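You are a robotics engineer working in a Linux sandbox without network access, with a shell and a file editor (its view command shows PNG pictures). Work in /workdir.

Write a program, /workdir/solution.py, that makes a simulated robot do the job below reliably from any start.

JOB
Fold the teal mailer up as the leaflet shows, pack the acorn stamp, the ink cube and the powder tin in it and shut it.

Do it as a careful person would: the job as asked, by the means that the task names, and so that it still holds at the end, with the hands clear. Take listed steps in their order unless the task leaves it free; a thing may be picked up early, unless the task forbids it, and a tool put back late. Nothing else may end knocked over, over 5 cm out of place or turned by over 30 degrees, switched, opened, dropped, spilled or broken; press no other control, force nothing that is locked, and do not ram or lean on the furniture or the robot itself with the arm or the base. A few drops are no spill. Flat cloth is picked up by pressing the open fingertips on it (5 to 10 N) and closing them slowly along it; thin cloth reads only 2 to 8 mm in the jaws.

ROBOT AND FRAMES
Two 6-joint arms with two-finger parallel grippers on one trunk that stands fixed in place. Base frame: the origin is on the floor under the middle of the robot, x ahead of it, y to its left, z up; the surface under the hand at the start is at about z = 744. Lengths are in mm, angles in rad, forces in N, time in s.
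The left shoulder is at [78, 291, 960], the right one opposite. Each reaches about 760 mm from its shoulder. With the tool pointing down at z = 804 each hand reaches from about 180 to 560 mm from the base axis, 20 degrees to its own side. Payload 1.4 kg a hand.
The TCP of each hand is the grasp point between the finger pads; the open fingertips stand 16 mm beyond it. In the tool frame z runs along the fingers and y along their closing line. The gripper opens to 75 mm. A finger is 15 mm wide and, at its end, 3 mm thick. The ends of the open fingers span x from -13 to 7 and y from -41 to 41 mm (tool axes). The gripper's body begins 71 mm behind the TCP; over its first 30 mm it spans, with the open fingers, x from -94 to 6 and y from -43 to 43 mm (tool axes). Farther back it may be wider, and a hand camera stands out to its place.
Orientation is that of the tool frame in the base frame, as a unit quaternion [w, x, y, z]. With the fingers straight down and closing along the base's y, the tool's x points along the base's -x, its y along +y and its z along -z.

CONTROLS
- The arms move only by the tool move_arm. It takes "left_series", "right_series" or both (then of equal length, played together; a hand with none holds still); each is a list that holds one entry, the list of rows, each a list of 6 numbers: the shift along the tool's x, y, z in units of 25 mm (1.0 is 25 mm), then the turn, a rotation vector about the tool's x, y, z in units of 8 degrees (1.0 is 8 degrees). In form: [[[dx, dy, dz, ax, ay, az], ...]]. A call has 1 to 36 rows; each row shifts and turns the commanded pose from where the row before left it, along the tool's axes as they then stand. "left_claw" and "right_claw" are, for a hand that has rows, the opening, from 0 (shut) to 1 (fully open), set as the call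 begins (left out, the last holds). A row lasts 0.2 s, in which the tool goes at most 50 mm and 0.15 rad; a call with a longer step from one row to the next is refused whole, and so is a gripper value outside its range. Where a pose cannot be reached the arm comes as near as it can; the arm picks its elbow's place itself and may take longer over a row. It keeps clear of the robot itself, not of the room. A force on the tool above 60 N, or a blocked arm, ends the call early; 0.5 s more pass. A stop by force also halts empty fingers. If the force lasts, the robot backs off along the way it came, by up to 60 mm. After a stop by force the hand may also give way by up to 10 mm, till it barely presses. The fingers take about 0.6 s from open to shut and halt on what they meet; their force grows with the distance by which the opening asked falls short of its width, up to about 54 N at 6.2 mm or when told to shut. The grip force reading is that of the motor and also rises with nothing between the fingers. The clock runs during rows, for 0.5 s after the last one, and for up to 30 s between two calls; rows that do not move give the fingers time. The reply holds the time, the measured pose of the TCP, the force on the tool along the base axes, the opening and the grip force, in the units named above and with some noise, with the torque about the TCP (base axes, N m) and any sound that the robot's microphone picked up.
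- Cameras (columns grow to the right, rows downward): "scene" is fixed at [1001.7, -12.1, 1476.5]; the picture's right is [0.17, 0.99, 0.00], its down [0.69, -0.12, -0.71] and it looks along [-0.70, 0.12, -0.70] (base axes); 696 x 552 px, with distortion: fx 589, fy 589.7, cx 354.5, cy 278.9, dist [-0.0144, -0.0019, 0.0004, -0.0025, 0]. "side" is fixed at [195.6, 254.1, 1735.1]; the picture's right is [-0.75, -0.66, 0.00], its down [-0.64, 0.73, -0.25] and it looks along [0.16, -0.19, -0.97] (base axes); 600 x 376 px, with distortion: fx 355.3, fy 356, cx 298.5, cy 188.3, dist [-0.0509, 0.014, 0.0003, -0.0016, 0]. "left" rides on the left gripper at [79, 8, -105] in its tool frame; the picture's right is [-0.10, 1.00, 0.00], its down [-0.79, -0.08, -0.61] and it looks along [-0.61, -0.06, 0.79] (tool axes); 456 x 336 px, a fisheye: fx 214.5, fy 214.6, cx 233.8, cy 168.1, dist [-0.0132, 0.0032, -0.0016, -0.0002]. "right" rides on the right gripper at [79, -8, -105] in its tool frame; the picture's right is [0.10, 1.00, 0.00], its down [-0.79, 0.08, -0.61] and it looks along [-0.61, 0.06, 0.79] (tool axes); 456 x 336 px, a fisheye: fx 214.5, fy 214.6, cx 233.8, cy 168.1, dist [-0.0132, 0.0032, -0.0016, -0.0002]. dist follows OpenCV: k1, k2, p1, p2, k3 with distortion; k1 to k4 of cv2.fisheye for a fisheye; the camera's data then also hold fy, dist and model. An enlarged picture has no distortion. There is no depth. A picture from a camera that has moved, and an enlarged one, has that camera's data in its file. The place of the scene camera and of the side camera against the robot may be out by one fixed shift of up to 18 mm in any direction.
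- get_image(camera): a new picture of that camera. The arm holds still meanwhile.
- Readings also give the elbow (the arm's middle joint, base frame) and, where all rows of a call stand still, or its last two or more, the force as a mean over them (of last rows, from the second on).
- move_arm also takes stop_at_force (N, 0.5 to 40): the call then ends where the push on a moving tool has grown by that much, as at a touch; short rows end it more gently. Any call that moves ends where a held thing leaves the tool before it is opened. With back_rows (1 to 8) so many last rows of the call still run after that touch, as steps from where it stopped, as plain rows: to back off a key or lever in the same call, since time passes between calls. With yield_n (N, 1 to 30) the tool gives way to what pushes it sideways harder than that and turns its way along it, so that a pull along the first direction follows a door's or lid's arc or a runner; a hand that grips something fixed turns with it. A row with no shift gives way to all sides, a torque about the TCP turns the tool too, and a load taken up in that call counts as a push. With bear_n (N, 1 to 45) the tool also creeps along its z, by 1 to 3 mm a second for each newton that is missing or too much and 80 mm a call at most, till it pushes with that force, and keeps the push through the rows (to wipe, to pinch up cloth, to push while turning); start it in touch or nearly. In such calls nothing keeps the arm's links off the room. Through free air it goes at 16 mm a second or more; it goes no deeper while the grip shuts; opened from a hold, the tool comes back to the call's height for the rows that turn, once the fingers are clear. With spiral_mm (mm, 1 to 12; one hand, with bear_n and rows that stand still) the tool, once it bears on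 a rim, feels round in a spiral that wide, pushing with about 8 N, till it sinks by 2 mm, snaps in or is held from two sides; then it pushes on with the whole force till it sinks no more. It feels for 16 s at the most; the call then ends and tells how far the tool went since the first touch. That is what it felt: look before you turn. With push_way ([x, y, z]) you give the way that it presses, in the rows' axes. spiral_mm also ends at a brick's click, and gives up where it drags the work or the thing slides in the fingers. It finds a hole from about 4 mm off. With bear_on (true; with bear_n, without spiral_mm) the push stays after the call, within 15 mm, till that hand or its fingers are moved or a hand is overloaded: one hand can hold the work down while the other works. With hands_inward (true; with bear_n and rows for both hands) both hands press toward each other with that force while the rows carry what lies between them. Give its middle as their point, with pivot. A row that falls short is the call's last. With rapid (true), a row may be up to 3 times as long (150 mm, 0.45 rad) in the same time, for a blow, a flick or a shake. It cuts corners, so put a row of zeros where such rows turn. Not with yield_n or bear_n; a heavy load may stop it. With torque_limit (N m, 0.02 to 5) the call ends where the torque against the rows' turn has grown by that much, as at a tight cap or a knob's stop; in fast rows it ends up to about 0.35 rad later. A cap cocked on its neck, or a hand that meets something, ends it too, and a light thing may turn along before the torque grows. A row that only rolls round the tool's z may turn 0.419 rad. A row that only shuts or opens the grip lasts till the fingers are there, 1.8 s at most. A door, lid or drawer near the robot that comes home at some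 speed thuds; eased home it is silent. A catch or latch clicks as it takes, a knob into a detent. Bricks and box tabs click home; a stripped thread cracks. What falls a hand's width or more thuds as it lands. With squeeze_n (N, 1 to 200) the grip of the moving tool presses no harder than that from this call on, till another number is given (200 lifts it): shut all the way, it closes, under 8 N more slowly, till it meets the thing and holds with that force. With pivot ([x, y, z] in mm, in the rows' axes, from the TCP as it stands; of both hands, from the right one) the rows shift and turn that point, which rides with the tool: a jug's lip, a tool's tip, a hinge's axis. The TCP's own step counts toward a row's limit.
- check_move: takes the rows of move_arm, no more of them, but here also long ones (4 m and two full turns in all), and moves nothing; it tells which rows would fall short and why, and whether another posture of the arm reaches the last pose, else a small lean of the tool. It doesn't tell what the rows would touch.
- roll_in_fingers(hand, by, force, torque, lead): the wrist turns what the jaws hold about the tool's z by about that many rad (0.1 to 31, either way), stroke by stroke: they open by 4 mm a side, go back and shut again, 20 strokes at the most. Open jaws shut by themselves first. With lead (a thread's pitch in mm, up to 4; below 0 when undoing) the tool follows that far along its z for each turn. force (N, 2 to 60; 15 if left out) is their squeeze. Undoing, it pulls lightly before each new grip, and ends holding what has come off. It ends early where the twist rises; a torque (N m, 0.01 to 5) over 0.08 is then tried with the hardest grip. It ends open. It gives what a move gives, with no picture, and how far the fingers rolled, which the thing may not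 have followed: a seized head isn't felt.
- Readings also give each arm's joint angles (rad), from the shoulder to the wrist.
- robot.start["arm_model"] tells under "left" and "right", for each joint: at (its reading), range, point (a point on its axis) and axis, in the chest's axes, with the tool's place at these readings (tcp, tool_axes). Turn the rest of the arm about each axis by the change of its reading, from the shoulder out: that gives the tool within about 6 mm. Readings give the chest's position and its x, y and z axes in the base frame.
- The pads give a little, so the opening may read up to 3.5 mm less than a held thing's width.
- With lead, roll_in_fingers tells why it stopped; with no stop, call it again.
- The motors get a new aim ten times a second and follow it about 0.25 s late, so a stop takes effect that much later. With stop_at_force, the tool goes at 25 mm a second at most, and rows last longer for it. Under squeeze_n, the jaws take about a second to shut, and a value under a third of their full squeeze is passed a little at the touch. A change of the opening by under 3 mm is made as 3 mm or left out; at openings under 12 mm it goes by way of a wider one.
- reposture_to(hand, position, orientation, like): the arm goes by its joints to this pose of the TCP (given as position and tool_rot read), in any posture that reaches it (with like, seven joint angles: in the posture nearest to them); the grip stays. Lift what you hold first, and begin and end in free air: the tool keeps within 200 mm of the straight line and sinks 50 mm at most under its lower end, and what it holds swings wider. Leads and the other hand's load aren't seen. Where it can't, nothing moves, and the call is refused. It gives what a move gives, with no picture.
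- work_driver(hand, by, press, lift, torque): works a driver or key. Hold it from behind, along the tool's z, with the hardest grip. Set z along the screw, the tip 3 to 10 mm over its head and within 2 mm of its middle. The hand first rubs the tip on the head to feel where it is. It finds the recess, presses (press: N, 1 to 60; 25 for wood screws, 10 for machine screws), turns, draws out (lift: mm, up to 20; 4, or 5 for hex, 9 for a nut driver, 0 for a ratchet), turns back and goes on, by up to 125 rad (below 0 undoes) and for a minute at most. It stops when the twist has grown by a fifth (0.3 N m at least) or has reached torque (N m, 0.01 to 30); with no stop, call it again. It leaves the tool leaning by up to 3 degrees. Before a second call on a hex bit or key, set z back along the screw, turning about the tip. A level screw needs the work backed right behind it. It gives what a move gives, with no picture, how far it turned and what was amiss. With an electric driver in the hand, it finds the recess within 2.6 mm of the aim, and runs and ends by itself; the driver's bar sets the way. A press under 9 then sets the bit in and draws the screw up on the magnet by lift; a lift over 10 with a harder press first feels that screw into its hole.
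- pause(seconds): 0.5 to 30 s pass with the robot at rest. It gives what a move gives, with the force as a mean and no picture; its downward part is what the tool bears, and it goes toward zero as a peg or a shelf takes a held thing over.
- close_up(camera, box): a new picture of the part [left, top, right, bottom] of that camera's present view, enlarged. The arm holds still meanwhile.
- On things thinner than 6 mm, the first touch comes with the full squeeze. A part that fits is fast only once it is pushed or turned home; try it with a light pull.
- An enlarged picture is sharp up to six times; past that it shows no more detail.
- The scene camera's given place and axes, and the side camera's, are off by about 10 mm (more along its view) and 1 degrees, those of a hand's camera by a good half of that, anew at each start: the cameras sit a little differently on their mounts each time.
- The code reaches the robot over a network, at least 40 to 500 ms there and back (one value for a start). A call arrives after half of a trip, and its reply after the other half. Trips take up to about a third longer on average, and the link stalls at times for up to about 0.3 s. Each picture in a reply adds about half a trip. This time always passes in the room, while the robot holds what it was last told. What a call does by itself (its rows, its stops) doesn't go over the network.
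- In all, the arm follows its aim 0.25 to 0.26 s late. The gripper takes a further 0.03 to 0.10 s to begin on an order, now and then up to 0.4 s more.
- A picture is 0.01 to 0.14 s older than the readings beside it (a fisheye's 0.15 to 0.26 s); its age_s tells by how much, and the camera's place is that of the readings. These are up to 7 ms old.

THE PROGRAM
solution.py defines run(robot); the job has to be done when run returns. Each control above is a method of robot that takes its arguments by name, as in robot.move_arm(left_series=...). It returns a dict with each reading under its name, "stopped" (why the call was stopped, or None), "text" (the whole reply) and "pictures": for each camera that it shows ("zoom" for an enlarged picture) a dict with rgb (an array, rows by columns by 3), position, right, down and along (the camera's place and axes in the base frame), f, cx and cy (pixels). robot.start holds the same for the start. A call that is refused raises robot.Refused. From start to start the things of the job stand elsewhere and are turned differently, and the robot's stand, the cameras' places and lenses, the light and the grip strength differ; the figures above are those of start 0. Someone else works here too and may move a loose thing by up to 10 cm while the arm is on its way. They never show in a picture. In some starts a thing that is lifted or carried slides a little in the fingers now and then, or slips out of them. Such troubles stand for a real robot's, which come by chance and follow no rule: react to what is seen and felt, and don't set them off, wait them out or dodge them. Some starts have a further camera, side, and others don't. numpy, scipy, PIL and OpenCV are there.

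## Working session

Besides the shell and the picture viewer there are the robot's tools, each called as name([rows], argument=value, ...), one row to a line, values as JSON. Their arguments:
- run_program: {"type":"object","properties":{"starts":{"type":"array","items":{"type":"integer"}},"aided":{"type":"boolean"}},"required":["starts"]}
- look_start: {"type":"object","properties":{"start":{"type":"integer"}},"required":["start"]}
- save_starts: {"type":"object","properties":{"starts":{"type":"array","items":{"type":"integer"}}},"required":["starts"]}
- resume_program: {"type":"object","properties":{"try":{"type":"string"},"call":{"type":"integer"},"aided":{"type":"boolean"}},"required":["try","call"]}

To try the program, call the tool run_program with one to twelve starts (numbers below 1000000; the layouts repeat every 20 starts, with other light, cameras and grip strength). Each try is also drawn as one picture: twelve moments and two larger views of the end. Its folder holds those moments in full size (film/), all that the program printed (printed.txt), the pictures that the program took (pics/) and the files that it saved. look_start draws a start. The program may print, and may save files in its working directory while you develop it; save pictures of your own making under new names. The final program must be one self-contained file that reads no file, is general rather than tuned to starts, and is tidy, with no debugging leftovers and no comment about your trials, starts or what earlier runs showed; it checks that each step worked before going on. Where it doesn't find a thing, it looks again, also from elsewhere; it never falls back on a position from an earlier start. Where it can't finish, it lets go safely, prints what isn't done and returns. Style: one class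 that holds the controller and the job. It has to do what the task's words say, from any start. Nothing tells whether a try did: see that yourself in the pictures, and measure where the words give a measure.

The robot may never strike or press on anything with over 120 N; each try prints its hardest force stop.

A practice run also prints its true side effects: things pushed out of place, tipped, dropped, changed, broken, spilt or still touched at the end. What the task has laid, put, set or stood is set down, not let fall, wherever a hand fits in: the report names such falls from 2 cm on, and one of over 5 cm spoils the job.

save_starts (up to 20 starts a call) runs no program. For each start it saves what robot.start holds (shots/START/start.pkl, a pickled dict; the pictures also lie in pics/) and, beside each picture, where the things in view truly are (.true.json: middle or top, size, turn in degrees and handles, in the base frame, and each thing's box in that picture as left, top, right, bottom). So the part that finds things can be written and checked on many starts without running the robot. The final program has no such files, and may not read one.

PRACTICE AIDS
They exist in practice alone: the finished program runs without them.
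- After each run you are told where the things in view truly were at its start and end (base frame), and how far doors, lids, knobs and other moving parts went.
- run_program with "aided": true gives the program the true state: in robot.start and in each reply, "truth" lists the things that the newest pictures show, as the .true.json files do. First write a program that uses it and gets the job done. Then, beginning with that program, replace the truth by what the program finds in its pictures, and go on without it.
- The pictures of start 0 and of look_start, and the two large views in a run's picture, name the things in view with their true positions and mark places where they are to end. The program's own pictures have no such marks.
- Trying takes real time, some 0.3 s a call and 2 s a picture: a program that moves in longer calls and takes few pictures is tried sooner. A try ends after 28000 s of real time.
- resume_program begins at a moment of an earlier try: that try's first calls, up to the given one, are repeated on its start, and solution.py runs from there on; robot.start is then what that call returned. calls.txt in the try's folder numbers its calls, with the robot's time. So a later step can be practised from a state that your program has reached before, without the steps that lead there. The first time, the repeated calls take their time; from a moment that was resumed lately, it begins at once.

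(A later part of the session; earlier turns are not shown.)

```bash
cd /workdir; cat dev/hook.py; cat dev/s dev/o dev/ed.py dev/exp.py solution.py; wc -l dev/sim.py
```

```text
"""development wrapper round sol.Job: logging, checkpoints, truth"""
import sys,os,glob,pickle,time
import sol
from sol import *
np.set_printoptions(precision=1,suppress=True,linewidth=200)
TN={'front':'front wall','back':'back wall','lid':'lid','tuck':'tuck flap'}
for h in HANDS: TN.update({h+' wing':h+' lid wing',h+' front ear':h+' front ear',h+' back ear':h+' back ear',h+' outer':h+' outer wall',h+' top':h+' wall top',h+' inner':h+' inner wall'})
short=lambda n:''.join(w[0] for w in n.split())
I=lambda v:' '.join(str(int(round(x))) for x in v)
class Proxy:
    def __init__(s,r,job): s.r=r;s.job=job;s.start=r.start;s.Refused=r.Refused
    def __getattr__(s,n):
        def f(**k):
            r=getattr(s.r,n)(**k);s.job.n+=1;s.job.note(r);return r
        return f
LOW={'move','go','to','shift','grip','sweep','hold','unhold','hold_floor','look','inspect','where','park','f','<lambda>'}
class Dev(Job):
    cheat=False;quiet=False
    def __init__(s,robot):
        s.n=0;s.truth={};s.old={};s.done=[];s.nl=0;super().__init__(robot);s.attach(robot);s.z0=s.truth['']['centre'][2] if s.truth else 0
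    def attach(s,r): s.sim=r if type(r).__name__=='Sim' else None;s.robot=Proxy(r,s);s.note(r.start)
    def state(s): return {k:v for k,v in s.__dict__.items() if k not in('robot','sim','labels','cam','debug')}
    def note(s,r):
        for t in r.get('truth') or []: s.truth[t['name'].replace('teal mailer','').strip()]=t
    def where(s):
        f=sys._getframe(1)
        while f.f_code.co_name in LOW: f=f.f_back
        return f.f_lineno
    def ang(s,full=False):
        if not s.truth: return ''
        d={short(k):round(t['now']) for k,t in s.truth.items() if 'now' in t}
        t=s.truth[''];d.update(zip(['X','Y','Z','yaw','tilt'],map(round,list(t['centre'])+[t['yaw'],t['tilt']])))
        Q=rot(np.radians(t['yaw'])*Z)
        for n in THINGS:
            if n in s.truth and np.linalg.norm(p:=np.subtract(s.truth[n]['centre'],t['centre'])@Q)<110: d.update(zip([n[0].upper()+c for c in 'xyzt'],map(round,[*p,s.truth[n].get('tilt',0)])))
        old={} if full else s.old;ch={k:v for k,v in d.items() if abs(v-old.get(k,0))>1};s.old={**old,**ch}
        return ' '.join(f'{k}={v}' for k,v in ch.items())+(' {'+s.sim.flush()+'}' if s.sim else '').replace(' {}','')
    def send(s,poses,options):
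        r=super().send(poses,options)
        if r: print('  STOP',s.n,r[:70],*[l[:200] for l in s.readings['text'].split('\n') if 'out of reach' in l])
        for l in s.readings['text'].split('\n'):
            if l.startswith('heard'): print('  ',l)
        return r
    def solve(s,h,aim):
        p=super().solve(h,aim);q=s.posture[h];t,R=s.corrected(h,*s.chain(h,q))
        s.give=np.maximum(s.give,[np.linalg.norm(t+R@aim.tip-aim.point),np.degrees(np.linalg.norm(rotvec(R@aim.axes.T)))]);return p
    give=np.zeros(2)
    def move(s,aims,*a,**k):
        s.give=np.zeros(2)
        try: super().move(aims,*a,**k)
        finally:
            o,Q=s.frame();an=s.ang();t=''
            for h in aims:
                e=s.tip(h)-(s.aims[h].point-o)@Q
                if an or not s.sim or abs(e).max()>5: t+=f' {h[0].upper()} {I(s.tip(h))} e {I(e)} F {I(s.readings[h+"_force"]@Q)} g{s.gap(h):.0f}'
            if s.give[0]>2 or s.give[1]>5: t+=' GIVE '+I(s.give)
            if t and not s.quiet: print(f' {s.where()}'+('' if s.sim else f'#{s.n}')+t,'|',an)
    def true_place(s):
        t=s.truth[''];a=np.radians(t['yaw']);a+=round((s.estimate[PLACE][3]-a)/np.pi)*np.pi
        return np.r_[t['centre'][:2],s.z0,a]
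    def true_folds(s): return np.array([s.truth['']['tilt']*(s.fold('floor')>0)]+[s.truth.get(TN[n],{}).get('now',0)*(n!='back' or s.fold('floor')==0) for n in list(PANELS)[1:]])
    def develop(s,c): return c and super().develop(c)
    def fit(s,*a): r=super().fit(*a);s.shares.append(r[4]);return r
    def look(s,name,*a,**k):
        if s.sim:
            if not s.fold('floor'): s.estimate[PLACE]=s.true_place()
            s.folds=s.true_folds();return True
        s.shares=[];pre=pickle.dumps(s.state());p0=s.estimate[PLACE].copy();t0=s.tip(name) if name in HANDS else ZERO
        ok=super().look(name,*a,**k);s.nl+=1
        pickle.dump((pre,s.raw,(name,None,a,k),s.truth),open(f'look{s.nl:03d}.pkl','wb'))
        cv2.imwrite(f's{s.nl:03d}_{s.where()}.png',s.overlay(s.raw,name))
        tf=s.true_folds() if s.truth else s.folds
        if not s.quiet: print(f' {s.where()} look{s.nl} {name[0].upper()}','/'.join('%.2f'%x for x in s.shares),'' if ok else 'BAD','d',I((s.estimate[PLACE]-p0)*[1,1,1,57]),'tip',I(s.tip(name)-t0) if name in HANDS else '',*[f'{short(n)}={s.fold(n):.0f}({tf[NUMBER[n]]:.0f})' for n in PANELS if abs(s.fold(n)-tf[NUMBER[n]])>3.5 or not s.truth and s.play[NUMBER[n]]])
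        return ok
    def picture(s,name,box=None):
        if s.sim: return
        class R:
            def get_image(_,**k): r=real.get_image(**k);s.raw=r['pictures'][name];return r
            def close_up(_,**k): r=real.close_up(**k);s.raw=r['pictures']['zoom'];return r
        real=s.robot;s.robot=R()
        try: return super().picture(name,box)
        finally: s.robot=real
    def placed(s,raw,name):
        class R: get_image=staticmethod(lambda **k:dict(pictures={name:raw}))
        real=s.robot;s.robot=R
        try: return Job.picture(s,name)
        finally: s.robot=real
    def overlay(s,raw,name):
        c=s.placed(raw,name);_,_,P,_,outer=s.edges(c,s.folds);im=cv2.resize(raw['rgb'][...,::-1],None,fx=2,fy=2,interpolation=cv2.INTER_CUBIC)
        for p,o in zip(project(c,P),outer): cv2.circle(im,tuple(np.clip(p*2+1,-9,9999).astype(int).tolist()),1,(0,0,255) if o else (0,255,255),-1)
        return im
    def state(s): return {k:v for k,v in s.__dict__.items() if k not in('robot','sim','labels','cam','debug','raw')}
    def calibrate(s,h):
        if not s.sim: super().calibrate(h)
    def find_mailer(s):
        if s.sim: s.park(*HANDS);s.look(LEFT)
        else: super().find_mailer()
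    def survey(s):
        if not s.sim: return super().survey()
        s.room=np.full([len(c) for c in CHART],99.)
    def lay_out(s):
        if s.sim and os.environ.get('STAY'): return s.survey()
        super().lay_out()
    def best_place(s,*a):
        r=super().best_place(*a)
        if s.sim and os.environ.get('STAY')=='2': r=s.place()
        print('   place',I(s.place()),'->',I(r),'room',s.clearance(r[None],a[0]));return r
    def find_thing(s,c,n,*a):
        t=s.truth.get(n)
        if s.sim: return Thing(1,vec(*t['centre'][:2],s.z0+5),None if n==TIN else t['yaw'],t['size'][:2])
        r=super().find_thing(c,n,*a);s.nl+=1;pickle.dump((pickle.dumps(s.state()),s.raw,(n,a),s.truth),open(f'find{s.nl:03d}.pkl','wb'))
        print('   find',s.nl,n,r and f'{r.match:.2f} {I(r.foot[:2])} {I(r.sides)} a{r.angle and round(r.angle)}',t and I(t['centre'][:2]));return r
    def shot(s,views=((-60,25),),r=200,cam=None):
        if s.sim: return s.sim.shot('',views)
        cam=cam or ('side' if 'side' in s.cams else 'scene');c=s.cams[cam];P=s.frame()[0]+40*Z;u,v=project(c,P);r=r*c['f']/np.linalg.norm(P-c['position']);H,W=c['shape'];a=r*W/H
        s.nl+=1;cv2.imwrite(f'c{s.nl:03d}.png',s.robot.close_up(camera=cam,box=[int(max(0,u-a)),int(max(0,v-r)),int(min(W,u+a)),int(min(H,v+r))])['pictures']['zoom']['rgb'][...,::-1])
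def start(robot,cls=Dev):
    if not robot.start.get('clock'):
        j=cls(robot);j.cams={n:dict(c,rgb=0,shape=c['rgb'].shape[:2]) for n,c in robot.start['pictures'].items()};j.st={k:v for k,v in robot.start.items() if k!='pictures'};return j
    best=[]
    for f in sorted(glob.glob('/workdir/runs/*/ck_*.pkl'))[::-1]:
        if abs(float(f.split('_')[-1][:-4])-robot.start['clock'])>3: continue
        d=pickle.load(open(f,'rb'));e=max(np.abs(np.subtract(d['readings'][h+'_position'],robot.start[h+'_position'])).max() for h in HANDS);best.append((round(e/.5),len(best),f,d))
    if best and min(best)[0]<8:
        print('resume',min(best)[:3]);j=revive(min(best)[3],robot,cls);j.readings=robot.start;return j
    raise RuntimeError('no checkpoint %s %s'%(robot.start['clock'],[b[:3] for b in best]))
def revive(d,robot=None,cls=Dev):
    class R: start=d['st'];Refused=ValueError
    j=cls(R);j.__dict__.update(d);j.attach(robot or R);j.table_hue={h:v if np.ndim(v) else vec(1,1/v,1/v).astype('f4') for h,v in j.table_hue.items()};return j
def play(j,last=None,save=None):
    for i,(name,step) in enumerate(j.steps()):
        if j.done and i<=[n for n,_ in j.steps()].index(j.done[-1]): continue
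        print(f'== {i} {name}, from call {j.n}')
        try: j.attempt(step) if hasattr(j,'attempt') else step()
        except Trouble as e:
            j.shot([(-60,25),(-150,25)],260);print('FAILED',i,name,e);return False
        j.done.append(name);j.readings=j.robot.pause(seconds=.5);print('  ',j.ang(True))
        if save: save(i)
        else: pickle.dump(j.state(),open(f'ck_{j.n}_{j.readings["clock"]}.pkl','wb'))
        if i==last: break
    print('OK to',i,'call',j.n,'clock',j.readings['clock']);return True
#!/bin/bash
cd /workdir/dev; OMP_NUM_THREADS=1 python sim.py "$@" 2>&1 | cut -c1-${W:-170}
#!/bin/bash
# o RUN FROMSTAGE [TOSTAGE]: only lines with changes/looks
sed -n "/^== $2 /,/^== ${3:-99} /p" /workdir/runs/$1*/out.txt | grep -v '| *$' | sed 's/ e [-0-9 ]* F/ F/' | cut -c1-${W:-130}
s=open('/workdir/dev/sol.py').read()
def rep(a,b,n=1):
    global s
    assert s.count(a)==n or (n==0 and s.count(a)),(s.count(a),a)
    s=s.replace(a,b)
def method(name,text):
    """replace a method (or add it before steps)"""
    global s
    import re
    m=re.search(r'    def %s\(.*?(?=\n    def |\n    # ----|\n\ndef |\Z)'%name,s,re.S)
    text=text.strip('\n')+'\n' if text else ''
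    if m: s=s[:m.start()]+text+s[m.end()+(not text):]
    else: i=s.index('    def steps(');s=s[:i]+text+'\n'+s[i:]
def save(): open('/workdir/dev/sol.py','w').write(s)
from hook import *
def run(robot): play(start(robot))
import sys,io,contextlib,traceback
sys.path.insert(0,'/workdir/dev')
def run(robot):
    import exp
    o=io.StringIO()
    with contextlib.redirect_stdout(o):
        try: exp.run(robot)
        except Exception: print(traceback.format_exc())
    open('out.txt','w').write(o.getvalue())
    print(*o.getvalue().split('\n')[-3:],sep='\n')
152 dev/sim.py
```

```bash
cd /workdir; cat dev/sim.py
```

```text
"""offline MuJoCo replica. usage: sim.py [-p x,y,yaw] [-f stage] [-t stage] [-q]   (exp.run is played; -f resumes before that stage)"""
import sys,mujoco,time,io,contextlib,glob
from lib import *
import col,dry
from scipy.spatial import ConvexHull
S=lambda a,k=1e-3:' '.join('%.6g'%x for x in np.ravel(a)*k)
def rect(a,b,c,d): return [(a,c),(b,c),(b,d),(a,d)]
def panels():
    P={'':(None,None,None,0,[rect(-87.3,87.3,-54,54)]+[rect(87.3*k,95.7*k,*y) for k in(-1,1) for y in((-54,-40),(-17,17),(40,54))]+[rect(91.5*k,95.7*k,-40,40) for k in(-1,1)])}
    P['front wall']=('',(0,-54),(-1,0),187,[rect(-93.7,93.7,-111.5,-54)])
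    P['back wall']=('',(0,54),(1,0),187,[rect(-93.7,93.7,54,112)])
    P['lid']=('back wall',(0,112),(1,0),171,[rect(-85.5,85.5,112,217)])
    P['tuck flap']=('lid',(0,217),(1,0),161,[[(-80.5,217),(80.5,217),(80.5,248),(74,263.5),(58.5,270),(-58.5,270),(-74,263.5),(-80.5,248)]])
    for n,k in('left ',-1),('right ',1):
        m=lambda p,j=1:[(k*x,j*y) for x,y in p]
        P[n+'lid wing']=('lid',(84.4*k,0),(0,-k),96,[m([(84.4,210),(134,194),(134,160),(120,136),(100,119),(84.4,114)])])
        for w,j in('front',-1),('back',1): P[n+w+' ear']=(w+' wall',(92.4*k,0),(0,-k),53,[m([(94.2,57.7),(143,60),(143,94),(118,108),(94.2,110)],j)])
        P[n+'outer wall']=('',(95.7*k,0),(0,-k),111,[m(rect(95.7,154,-55.5,55.5))])
        P[n+'wall top']=(n+'outer wall',(154*k,0),(0,-k),108,[m(rect(154,160.6,-51,51))])
        P[n+'inner wall']=(n+'wall top',(160.6*k,0),(0,-k),102,[m([(160.6,-51),(217,-48.5),(217,48.5),(160.6,51)]),m(rect(217,220.1,20,38)),m(rect(217,220.1,-38,-20))])
    return P
PAN=panels()
def mesh(A,pts): A.append(f'<mesh name="m{len(A)}" vertex="{S(pts)}"/>');return f'type="mesh" mesh="m{len(A)-1}"'
def build(arms,x,y,yaw,z,items):
    A=[];act=[];eq=[]
    def pan(n):
        par,o,ax,L,polys=PAN[n];s=f'<body name="p{n}"'+(f' pos="{S([x,y,z+.1])}" euler="0 0 {yaw}"><freejoint/>' if par is None else f'><joint name="{n}" pos="{S([*o,0])}" axis="{S([*ax,0],1)}" armature="3e-4" damping="{L*4e-5}" frictionloss="{L*.135e-3}" solreffriction=".004 1" solimpfriction=".99 .99 .001" stiffness="1" range="-120 178"/>')
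        for i,p in enumerate(polys):
            t=1.4 if 'inner' in n and i else 1.5
            s+=f'<geom name="{"".join(w[0] for w in n.split()) or "floor"}{"tab" if t<1.5 else ""}#{i}" {mesh(A,[(*q,h) for q in p for h in(-t,t)])} density="180" friction=".45" contype="1" conaffinity="15"/>'
        return s+''.join(pan(c) for c in PAN if PAN[c][0]==n)+'</body>'
    W=pan('')
    for h,bit in zip(H,(2,4)):
        a=arms[h];F=dry.frames(a,a.at);cc=f'contype="{bit}" conaffinity="{14-bit}" mass="0"';c=h[0].upper()
        for j in range(6):
            W+=f'<body gravcomp="1"><inertial pos="{S(a.pt[min(j+1,5)])}" mass="{[.3,1,.7,.4,.3,.5][j]}" diaginertia=".001 .001 .001"/><joint name="{h}{j}" pos="{S(a.pt[j])}" axis="{S(a.ax[j],1)}" damping="{Ctl.K[j]*9e-5}" frictionloss="{[.6,.6,.6,.08,.06,.03][j]}" armature=".003"/>'
            act.append(f'<position joint="{h}{j}" kp="{Ctl.K[j]/1e3}"/>')
            for i,(l,p,q,ra,rb) in enumerate(col.CAP[:5]):
                if l==j-1: W+=f'<geom name="{c}{["upper","elbow","fore","j4","j5"][i]}" type="capsule" size="{(ra+rb)/2e3}" fromto="{S([F[l][0]+F[l][1]@p,F[l][0]+F[l][1]@q])}" {cc} friction=".6"/>'
        W+=f'<body name="{h}" pos="{S(a.tcp)}" quat="{S(np.roll(Rot.from_matrix(a.R0).as_quat(),1),1)}"><geom name="{c}body" type="box" pos="-.044 0 -.08" size=".05 .044 .01" {cc} friction=".6"/><geom name="{c}motor" type="capsule" fromto="-.044 0 -.1 -.044 0 -.165" size=".03" {cc}  friction=".6"/><geom name="{c}cam" type="box" pos=".088 0 -.12" size=".014 .02 .014" {cc} friction=".6"/><geom name="{c}rod" type="capsule" fromto="-.02 0 -.125 .088 0 -.12" size=".006" {cc} friction=".6"/>'
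        for k in 1,-1:
            lv=[(16,-7,0,2.5),(-11,-30,0,7),(-42,-60,1,20),(-56,-94,1,26),(-70,-94,1,27)]
            W+=f'<body gravcomp="1"><inertial pos="0 0 -.03" mass=".06" diaginertia="4e-5 4e-5 4e-5"/><joint name="{h}f{k}" type="slide" axis="0 {k} 0" range="0 .0375" damping="100" armature=".3"/>'
            for i in range(4): W+=f'<geom name="{c}{"pad" if i==0 else "fin"}{"+-"[k<0]}#{i}" {mesh(A,[(xx,k*yy,l[0]) for l in lv[i:i+2] for xx in(l[1],6.7) for yy in l[2:]])} {cc} friction="{1 if i==0 else .7}" condim="4"/>'
            W+='</body>'
        act.append(f'<position joint="{h}f1" kp="35000" forcerange="-100 100"/>');eq.append(f'<joint joint1="{h}f1" joint2="{h}f-1" solref=".004 1" solimp=".999 .999 .001"/>')
        W+='</body>'*7
    for t in items:
        sz=np.array(t['size'])/2;W+=f'<body name="{t["name"]}" pos="{S([*t["centre"][:2],z-1.5+sz[2]])}" euler="0 0 {t["yaw"]}"><freejoint/><geom name="{t["name"].split()[1]}" '+(f'type="cylinder" size="{S(sz[1:])}"' if 'tin' in t['name'] else f'type="box" size="{S(sz)}"')+' mass=".025" friction=".5" contype="8" conaffinity="15"/></body>'
    return mujoco.MjModel.from_xml_string(f'''<mujoco><option timestep=".002" cone="elliptic" impratio="100" integrator="implicitfast"/><default><geom solref=".008 1" solimp=".9 .98 .001"/></default><asset>{"".join(A)}</asset>
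<worldbody><geom name="table" type="plane" pos="0 0 {(z-1.5)/1e3}" size="1 1 1" friction=".5" contype="8" conaffinity="15"/>{W}</worldbody><equality>{"".join(eq)}</equality><actuator>{"".join(act)}</actuator></mujoco>''')
class Sim:
    Refused=ValueError
    def __init__(s,x,y,yaw,z=737,start=14,verbose=True):
        st=pickle.load(open(f'/workdir/shots/{start}/start.pkl','rb'));s.A={h:Arm(st['arm_model'][h],np.array(st['chest position'])) for h in H};s.verbose=verbose;s.z=z
        s.items=[dict(name='acorn stamp',centre=[485,-214],size=[50,38,20],yaw=34),dict(name='ink cube',centre=[522,-275],size=[36,36,18],yaw=20),dict(name='powder tin',centre=[549,-341],size=[43,43,18],yaw=0)]
        s.m=m=build(s.A,x,y,yaw,z,s.items);m.dof_armature[:6]=[.2]*3+[1e-3]*3;s.d=d=mujoco.MjData(m);mujoco.mj_setConst(m,d);s.N=list(PAN)[1:]
        s.jid=np.array([m.joint(n).id for n in s.N]);s.qa=m.jnt_qposadr[s.jid];s.L=np.array([PAN[n][3] for n in s.N])
        s.st=dict(rest=np.zeros(16),anchor=np.zeros(16),E=np.full(16,9.),P={h:s.A[h].fk(s.A[h].at) for h in H},q={h:s.A[h].at for h in H},g={h:1. for h in H},gc={h:1. for h in H},lock={h:0 for h in H})
        s.ja={h:[m.joint(f'{h}{j}').qposadr[0] for j in range(6)] for h in H}
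        for h in H: d.joint(h+'f1').qpos=d.joint(h+'f-1').qpos=.0375
        s.gn=[m.geom(i).name.split('#')[0] for i in range(m.ngeom)];s.con={};s.warn=set();s.tick({});s.base=st;s.start=dict(st,**s.rep());s.start['clock']=0;s.nshot=0
    def q(s,h): return s.d.qpos[s.ja[h]]+s.A[h].at
    def force(s,h):
        J=s.A[h].jac(s.q(h))[2];return -np.linalg.solve(J.T,Ctl.K*(s.st['q'][h]-s.q(h))-Ctl.K*.09*s.d.qvel[s.m.joint(h+'0').dofadr[0]:][:6])[:3]
    def tick(s,q1,T=.2):
        m,d,t=s.m,s.d,s.st;q0=dict(t['q']);n=int(round(T/.02));f=np.zeros(6)
        for i in range(n):
            for k,h in enumerate(H):
                if h in q1: t['q'][h]=q0[h]+(q1[h]-q0[h])*(i+1)/n
                t['gc'][h]+=np.clip((t['g'][h] or -.1)-t['gc'][h],-.033,.033)
                d.ctrl[7*k:7*k+6]=t['q'][h]-s.A[h].at;d.ctrl[7*k+6]=.0375*t['gc'][h]
            a=np.degrees(d.qpos[s.qa]);up=.5*(a-9)>np.maximum(t['rest'],0);t['anchor'][up]=.5*(a[up]-9)
            r=np.where(up,t['anchor'],np.minimum(t['rest'],t['anchor']+np.where(t['anchor']>5,.25,.5)*(a-t['anchor']+9+.25*t['anchor'])));t['rest']=r=np.where(r<0,np.maximum(r,np.minimum(0,a-t['E'])),r)
            r[np.array(['ear' in n for n in s.N])&(a<-36)&(t['anchor']==0)]=-45;t['E'][r==-45]=37
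            t['E']=np.maximum(t['E'],np.abs(a-r));m.qpos_spring[s.qa]=np.radians(r);m.jnt_stiffness[s.jid]=1.35e-3*s.L/np.radians(t['E'])*(.8+.2*np.sqrt(t['E']/30))
            for h in H:
                ii=[s.N.index(h+n) for n in(' outer wall',' wall top',' inner wall')]
                if not t['lock'][h] and a[ii[1]]>79 and a[ii].sum()>268 and a[ii[0]]<93: t['lock'][h]=1;s.snd='heard: click, click'
                if t['lock'][h]: m.qpos_spring[s.qa[ii]]=np.radians([90,82,98]);m.jnt_stiffness[s.jid[ii]]=5
            mujoco.mj_step(m,d,10)
            if i%3==0:
                for c,(g1,g2) in enumerate(d.contact.geom):
                    a,b=sorted([s.gn[g1],s.gn[g2]])
                    if b=='table' and a[0] not in 'LR' or a=='table' or all(t['lock'].values()) and a[1:] in('fe','be','w') and b[1:] in('ow','iw','wt'): continue
                    mujoco.mj_contactForce(m,d,c,f)
                    if f[0]>.25: s.con[a+'/'+b]=max(s.con.get(a+'/'+b,0),f[0])
    def rep(s,stop=None):
        d=s.d;r=dict(stopped=stop,text=s.__dict__.pop('snd',''),clock=round(d.time,1))
        for h in H:
            p,R=s.A[h].fk(s.q(h));r.update({h+'_position':p,h+'_tool_rot':np.roll(Rot.from_matrix(R).as_quat(),1),h+'_joint angles':np.insert(s.q(h),2,0),h+'_finger_gap':round(max(0,d.joint(h+'f1').qpos[0]*2e3+2.5*(s.st['g'][h]==0)),1),h+'_force':s.force(h),h+'_finger_force':0})
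        def thing(n,b): R=b.xmat.reshape(3,3);return dict(name=n,centre=list(b.xpos*1e3),yaw=np.degrees(np.arctan2(R[1,0],R[0,0])),tilt=np.degrees(np.arccos(min(1,R[2,2]))))
        r['truth']=[thing('teal mailer',d.body('p'))]+[dict(name='teal mailer '+n,now=round(a,1)) for n,a in zip(s.N,np.degrees(d.qpos[s.qa]).tolist())]+[dict(thing(t['name'],d.body(t['name'])),size=t['size']) for t in s.items]
        return r
    def move_arm(s,**k):
        hs=[h for h in H if h+'_series' in k];t=s.st;stop=None
        for h in hs: t['g'][h]=k.get(h+'_claw',t['g'][h])
        if 'squeeze_n' in k:
            for h in hs: s.m.actuator_forcerange[7*H.index(h)+6,0]=-2*min(50,k['squeeze_n'])
        for i in range(len(k[hs[0]+'_series'][0])):
            q={}
            for h in hs:
                r=np.array(k[h+'_series'][0][i]);p,R=t['P'][h];t['P'][h]=p+R@r[:3]*25,R@rotv(np.radians(r[3:]*8))
                assert np.linalg.norm(r[:3])<=2 and np.radians(np.linalg.norm(r[3:])*8)<=.15
                q[h],e=s.A[h].ik(*t['P'][h],t['q'][h])
                if e>2: s.warn.add('!IK')
            s.tick(q)
            B={h:col.spheres(dry.frames(s.A[h],t['q'][h]),6,75*t['g'][h]) for h in H};dd=col.pairs(*B.values())[:10,:10]
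            if dd.min()<15: s.warn.add('!ARM%d-%d'%np.unravel_index(dd.argmin(),dd.shape))
            for h in hs:
                P,r=B[h]
                if min((np.hypot(np.maximum(P[3:,:,0]-160,0),np.maximum(np.abs(P[3:,:,2]-835)-35,0))-r[3:]).min(),(np.linalg.norm(P[4:,:,:2]-s.A[h].pt[0,:2],axis=-1)-r[4:]).min()-65)<10: s.warn.add('!PLATE')
            if max(np.linalg.norm(s.force(h)) for h in hs)>65:
                stop='force';s.warn.add('!FORCE')
                for h in H: t['q'][h]=s.q(h);t['P'][h]=s.A[h].fk(s.q(h))
                break
        s.tick({},.5);return s.rep(stop)
    def flush(s):
        o=' '.join([f'{k}:{v:.0f}' for k,v in s.con.items() if k not in getattr(s,'prev',{}) or v>2*s.prev[k]+3]+sorted(s.warn));s.prev=s.con;s.con={};s.warn=set();return o
    def pause(s,seconds): s.tick({},seconds);return s.rep()
    def get_image(s,**k): return dict(s.rep(),pictures=dict(s.base['pictures'],zoom=s.base['pictures']['scene']))
    close_up=get_image
    def draw(s,az=-60,el=25,W=520,span=520):
        m,d=s.m,s.d;C=d.body('p').xpos*1e3+[0,0,90];R=d.body('p').xmat.reshape(3,3);a=np.arctan2(R[1,0],R[0,0])+np.radians(az);e=np.radians(el)
        n=np.array([np.cos(a)*np.cos(e),np.sin(a)*np.cos(e),np.sin(e)]);u=np.array([-np.sin(a),np.cos(a),0]);B=np.array([u,np.cross(u,n),n])*W/span
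        im=np.full((W*4//5,W,3),235,'u1');zb=np.full(im.shape[:2],-1e9);ball=Rot.random(40,1).apply([1,0,0])
        for g in range(1,m.ngeom):
            z=m.geom_size[g];ty=m.geom_type[g];i=m.geom_dataid[g]
            P=m.mesh_vert[m.mesh_vertadr[i]:][:m.mesh_vertnum[i]] if ty==7 else np.array([(a,b,c) for a in(-1,1) for b in(-1,1) for c in(-1,1)])*z if ty==6 else np.vstack([(ball*z[0] if ty==3 else [(z[0]*np.cos(t),z[0]*np.sin(t),0) for t in np.arange(16)*np.pi/8])+np.array([0,0,k*z[1]]) for k in(-1,1)])
            P=((P@d.geom_xmat[g].reshape(3,3).T+d.geom_xpos[g])*1e3-C)@B.T+[W/2,W*.4,0];hull=ConvexHull(P)
            c=np.array({'L':(90,90,200),'R':(200,130,90)}.get(s.gn[g][0],(130+sum(map(ord,s.gn[g]))*37%90,210,60)))
            for f,q in zip(hull.simplices,hull.equations):
                if q[2]<.02: continue
                lo=np.clip(P[f,:2].min(0),0,[W,W*.8]).astype(int);hi=np.clip(P[f,:2].max(0)+2,0,[W,W*.8]).astype(int)
                if (hi<=lo).any(): continue
                k=np.zeros((hi-lo)[::-1],'u1');cv2.fillConvexPoly(k,np.round((P[f,:2]-lo)*16).astype('i4'),1,shift=4);Y,X=np.nonzero(k);X+=lo[0];Y+=lo[1]
                D=np.clip(-(q[0]*X+q[1]*Y+q[3])/q[2],P[f,2].min(),P[f,2].max());ok=D>zb[Y,X];zb[Y[ok],X[ok]]=D[ok];im[Y[ok],X[ok]]=c*(.55+.45*(q[:3]@unit([.4,-.7,.6])))
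        return im
    def shot(s,tag='',views=((-60,25),),**k):
        for v in views: s.nshot+=1;cv2.imwrite(f'/workdir/runs/0_sim/s{s.nshot:03d}_{tag}.png',s.draw(*v,**k))
    def dump(s): return dict(st=s.st,qpos=s.d.qpos.copy(),time=s.d.time)
    def load(s,k): s.st=k['st'];s.d.qpos[:]=k['qpos'];s.d.time=k['time'];s.tick({})
if __name__=='__main__':
    import argparse,importlib
    a=argparse.ArgumentParser();a.add_argument('-p',default='374,121,-84');a.add_argument('-f',type=int,default=0);a.add_argument('-t',type=int);a.add_argument('-m',default='hook');a=a.parse_args()
    import hook;mod=importlib.import_module(a.m);D='/workdir/runs/0_sim';os.makedirs(D,exist_ok=True);os.chdir(D)
    for f in glob.glob('s*'): os.remove(f)
    r=Sim(*map(float,a.p.split(',')));t0=time.time()
    if a.f: k,d=pickle.load(open(f'k_{a.p}_{a.f-1}.pkl','rb'));r.load(k);r.start=r.rep();j=hook.revive(d,r,mod.Dev)
    else: j=hook.start(r,mod.Dev)
    hook.play(j,a.t,lambda i:pickle.dump((r.dump(),j.state()),open(f'k_{a.p}_{i}.pkl','wb')))
    print('real',round(time.time()-t0))
```

```bash
cd /workdir/dev; python - <<'E'
s=open('sim.py').read()
s=s.replace("round(max(0,d.joint(h+'f1').qpos[0]*2e3+2.5*(s.st['g'][h]==0)),1)","round(max(2.5*s.pinched(h),d.joint(h+'f1').qpos[0]*2e3+2.5*(s.st['g'][h]==0)),1)")
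s=s.replace("    def rep(s,stop=None):","""    def pinched(s,h):
        c=h[0].upper();T={'+':set(),'-':set()}
        for g in s.d.contact.geom:
            a,b=sorted(s.gn[i] for i in g)
            if a[0]==c and a[-1] in T and b!='table': T[a[-1]].add(b)
        return bool(T['+']&T['-']) and s.st['g'][h]==0
    def rep(s,stop=None):""")
open('sim.py','w').write(s)
E
(./s -p 403,112,-121 > /tmp/o.txt &  ./s > /tmp/o2.txt; wait); grep -E '^==|FAILED|OK|real|!' /tmp/o.txt | head -60; sed -n '/^== 14/,$p' /tmp/o2.txt
```

```text
== 0 find the mailer, from call 0
== 1 lay the mailer out, from call 2
== 2 raise the front wall, from call 15
== 3 crease the front wall, from call 43
== 4 raise the back wall, from call 59
== 5 fold the right ears, from call 78
== 6 fold the left ears, from call 98
== 7 square the walls, from call 120
== 8 raise the left side, from call 128
== 9 crease the left side, from call 144
== 10 roll the left side, from call 152
== 11 raise the right side, from call 168
== 12 crease the right side, from call 189
== 13 roll the right side, from call 197
== 14 find the things, from call 213
== 15 pack the acorn stamp, from call 219
== 16 pack the ink cube, from call 231
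== 17 pack the powder tin, from call 243
== 18 raise the lid, from call 255
== 19 fold the right wing, from call 271
== 20 fold the left wing, from call 287
== 21 tuck the flap in, from call 296
== 22 press the lid shut, from call 313
OK to 22 call 325 clock 559.1
real 81
== 14 find the things, from call 207
   place 384 130 -84 -> 380 110 -84 room [99.]
   fw=86 bw=84 l=-42 lfe=90 lbe=90 low=90 lwt=82 liw=98 rfe=90 rbe=90 row=90 rwt=82 riw=98 X=384 Y=130 Z=737 yaw=-84
== 15 pack the acorn stamp, from call 213
 1135 R 352 65 7 e 0 -1 0 F 0 0 1 g39 |  {Rpad+/stamp:5 Rpad-/stamp:5}
 1149 R 56 1 78 e 0 1 0 F 3 -3 0 g39 | Ax=57 Az=80
 1154 R 46 2 76 e 0 1 0 F 3 -2 0 g39 | Ax=48 Ay=2 Az=78
 1155 R 46 1 9 e 0 0 4 F 1 0 5 g39 | Az=11 {floor/stamp:3}
 1158 R 47 1 5 e 1 0 0 F 0 0 1 g46 |  {Rpad+/stamp:13 Rpad-/stamp:13}
   fw=86 bw=84 l=-42 lfe=90 lbe=90 low=90 lwt=82 liw=98 rfe=90 rbe=90 row=90 rwt=82 riw=98 X=384 Y=130 Z=737 yaw=-84 Ax=48 Az=12
== 16 pack the ink cube, from call 225
 1135 R 417 95 7 e 0 -1 0 F 0 0 1 g37 |  {Rpad+/cube:5 Rpad-/cube:5}
 1149 R 9 1 79 e 0 1 1 F 4 -3 -1 g37 | Ix=10 Iz=79
 1154 R -1 2 76 e 0 1 0 F 4 -3 -1 g37 | Ix=0 Iy=2 Iz=77
 1155 R 0 1 10 e 1 0 5 F 1 -1 6 g37 | Iz=10 {cube/floor:2}
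 1158 R 0 1 5 e 1 0 0 F 1 0 1 g44 |  {Rpad+/cube:13 Rpad-/cube:13}
   fw=86 bw=84 l=-42 lfe=90 lbe=90 low=90 lwt=82 liw=98 rfe=90 rbe=90 row=90 rwt=82 riw=98 X=384 Y=130 Z=737 yaw=-84 Ax=48 Az=12 Iz=11
== 17 pack the powder tin, from call 237
 1135 R 486 115 8 e 0 -1 0 F 0 0 1 g44 |  {Rpad+/tin:5 Rpad-/tin:6}
 1149 R -38 1 79 e 0 1 1 F 5 -4 -1 g44 | Px=-37 Pz=78
 1154 R -48 2 77 e 0 1 1 F 5 -4 -1 g44 | Px=-47 Py=2 Pz=76
 1155 R -47 1 10 e 1 0 5 F 2 -1 6 g44 | Pz=10 {floor/tin:1}
 1158 R -47 1 5 e 1 0 0 F 1 0 1 g51 |  {Rpad+/tin:13}
   fw=86 bw=84 l=-42 lfe=90 lbe=90 low=90 lwt=82 liw=98 rfe=90 rbe=90 row=90 rwt=82 riw=98 X=384 Y=130 Z=737 yaw=-84 Ax=48 Az=12 Iz=10 Px=-46 Pz=10
== 18 raise the lid, from call 249
 1184 R 93 -13 28 e 0 -1 0 F 0 -1 1 g11 |  {Rpad-/row:17 Rfin-/row:16 Rpad+/riw:17 Rfin+/riw:17}
 1219 L -101 55 129 e 1 1 1 F -1 5 1 g60 | bw=92 l=-3 llw=2 {Lpad-/llw:2}
 1220 L -73 54 126 e -5 0 -2 F -3 3 0 g60 |  {Lpad-/l:2 Lfin-/llw:1 Lfin-/l:1}
 1221 L -70 52 123 e -2 -2 -1 F -1 1 1 g5 | llw=0 {Lpad-/l:9 Lfin-/l:13 Lpad-/llw:8 Lfin-/llw:10 Lfin-/tf:1 Lpad+/l:9 Lfin+/l:9 Lpad+/llw:8 Lfin+/llw:7 Lfin+/tf:0}
   fw=86 bw=92 l=-2 lfe=90 lbe=90 low=90 lwt=82 liw=98 rfe=90 rbe=90 row=90 rwt=82 riw=98 X=383 Y=130 Z=737 yaw=-84 Ax=48 Az=12 Iz=10 Px=-46 Pz=10
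== 19 fold the right wing, from call 265
 1238 R 116 67 111 e 1 -9 -2 F 4 6 0 g60 L -70 50 121 e -2 -4 -3 F 1 0 21 g4 | rlw=9 X=377 Y=132 yaw=-87 {Rpad+/rlw:4 Lfin-/tf:0}
 1238 R 111 54 111 e 1 -11 -2 F 6 5 -1 g60 L -70 50 121 e -2 -4 -3 F 0 0 21 g4 | rlw=31
 1238 R 100 44 111 e -1 -12 -2 F 6 4 -2 g60 L -70 50 121 e -2 -4 -3 F -1 1 21 g4 | rlw=59
 1238 R 86 44 112 e -1 -8 -1 F 6 2 -1 g60 L -71 51 121 e -3 -3 -3 F -2 2 21 g4 | rlw=86
 1238 R 76 49 113 e 0 -4 0 F 7 -1 0 g60 L -71 51 121 e -3 -3 -3 F -2 3 21 g5 | rlw=108 X=380 yaw=-85
 1238 R 63 65 114 e 1 3 1 F 7 -3 1 g60 L -71 53 121 e -3 -1 -3 F -1 4 21 g5 | rlw=140 X=383 Y=130 yaw=-83
 1238 R 57 71 114 e 3 6 1 F 7 -5 1 g45 L -72 54 121 e -4 0 -3 F -1 5 21 g4 | rlw=161 X=386
 1241 R 57 53 112 e 3 -4 -1 F 4 1 1 g23 | rlw=151 {Lfin-/tf:0}
 1241 R 56 53 112 e 2 -1 -1 F 3 1 0 g5 | rlw=180 X=383 {Rpad+/rlw:16 Rpad-/l:12 Lfin+/tf:1 Rfin-/l:11 Rpad-/rlw:7 Rpad+/l:7 Rfin+/l:7 Rfin+/rlw:9 Rfin-/rlw:7}
 1244 R 56 51 111 e 2 -3 -2 F 4 1 19 g5 L -71 52 121 e -3 -2 -3 F 1 1 -1 g4 | X=381 {Lfin-/tf:1}
   fw=86 bw=92 l=-3 lfe=90 lbe=90 low=90 lwt=82 liw=98 rlw=180 rfe=90 rbe=90 row=90 rwt=82 riw=98 X=381 Y=131 Z=737 yaw=-84 Ax=47 Az=12 Iz=11 Px=-46 Pz=10
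== 20 fold the left wing, from call 281
 1260 L -78 21 116 e -1 3 0 F -8 2 0 g0 | llw=118 X=378 yaw=-82 {Rpad+/rlw:22 Lfin-/llw:1 Lpad-/llw:6 Lpad+/llw:5}
 1263 L -76 9 107 e 0 4 2 F -8 3 1 g0 R 57 37 108 e 3 -3 -3 F 7 1 15 g5 | l=13 llw=120 {Lfin+/tf:2}
 1263 L -74 -1 96 e 2 4 4 F -7 3 0 g0 R 57 26 104 e 3 -2 -3 F 8 1 13 g5 | l=26 llw=123
 1263 L -73 -8 84 e 3 2 4 F -8 1 4 g0 R 58 17 98 e 4 -1 -2 F 9 -1 12 g5 | l=39
 1265 L -130 5 94 e 0 0 -1 F 4 1 -3 g0 | llw=87 yaw=-84 {Lpad+/llw:1 liw/llw:2}
 1266 L -140 -4 199 e 0 1 -1 F -1 0 -1 g0 | X=380
   fw=86 bw=92 l=39 llw=87 lfe=90 lbe=90 low=90 lwt=82 liw=98 rlw=179 rfe=90 rbe=90 row=90 rwt=82 riw=98 X=380 Y=132 Z=737 yaw=-84 Ax=47 Az=12 Iz=11 Px=-46 Pz=10
== 21 tuck the flap in, from call 290
 1283 L -27 -46 164 e -2 -3 0 F 0 6 5 g75 R 57 22 97 e 3 3 -3 F 0 -2 0 g4 | tf=13 X=383 {Lpad-/tf:6}
 1283 L -26 -53 149 e -1 -3 0 F 0 2 6 g75 R 57 22 96 e 3 3 -4 F 0 -1 0 g4 | tf=36
 1283 L -26 -53 132 e -1 -3 1 F -1 -2 7 g75 R 57 22 96 e 3 4 -4 F 0 0 2 g4 | tf=59
 1283 L -27 -45 116 e -2 -3 1 F 0 -5 6 g75 R 57 23 96 e 3 5 -4 F -2 2 3 g4 | l=41 tf=84
 1285 L -26 -12 109 e -1 -4 0 F -1 2 7 g60 | tf=94 X=387
 1285 L -26 -11 109 e -1 -6 -1 F -1 2 7 g52 | tf=100 {Lpad+/l:3}
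 1285 L -26 -8 109 e -1 -4 -1 F -1 2 6 g45 | tf=109 {Lpad+/l:9}
 1286 R 58 26 97 e 4 6 -4 F 0 0 -5 g4 | l=39
 1287 R 59 20 91 e 5 0 -10 F 1 0 -3 g23 | rlw=144 X=389 Y=135 {Lpad+/l:8}
 1288 R 134 21 101 e -1 1 0 F -2 0 -2 g22 | l=41 rlw=89 Y=133
 1291 L -26 -15 96 e -1 -2 -2 F 0 4 2 g46 | l=50 tf=107
 1291 L -26 -19 87 e -1 -1 -2 F 0 4 2 g46 | l=57
 1291 L -26 -22 80 e -1 0 0 F -2 2 4 g46 | l=62
 1291 L -26 -23 74 e -1 2 1 F -2 1 6 g46 | l=67 tf=104
   fw=86 bw=92 l=67 tf=104 llw=87 lfe=90 lbe=90 low=90 lwt=82 liw=98 rlw=89 rfe=90 rbe=90 row=90 rwt=82 riw=98 X=389 Y=133 Z=737 yaw=-84 Ax=47 Az=12 Iz=10 Px=-47 Pz=10
== 22 press the lid shut, from call 307
 1296 R 59 -20 93 e -1 0 3 F 2 -1 4 g0 | l=70 tf=101 {Rpad-/l:3 fw/tf:0}
 1297 L -25 -30 86 e 0 0 0 F 3 0 -1 g50 | fw=81 tf=97 {Lpad-/fw:1}
 1299 R 63 -26 61 e 3 -1 -3 F 0 0 11 g2 | l=91 tf=89 Y=130 {Rpad+/l:4 floor/tf:4}
 1302 R 5 -46 57 e 5 -4 -4 F 0 0 13 g2 |  {Rpad+/l:12 Rpad-/l:2 floor/tf:5}
   fw=81 bw=91 l=90 tf=89 llw=87 lfe=90 lbe=90 low=90 lwt=82 liw=98 rlw=89 rfe=90 rbe=90 row=90 rwt=82 riw=98 X=388 Y=130 Z=737 yaw=-84 Ax=47 Az=12 Iz=10 Px=-47 Pz=10
OK to 22 call 319 clock 546.5
real 78
```

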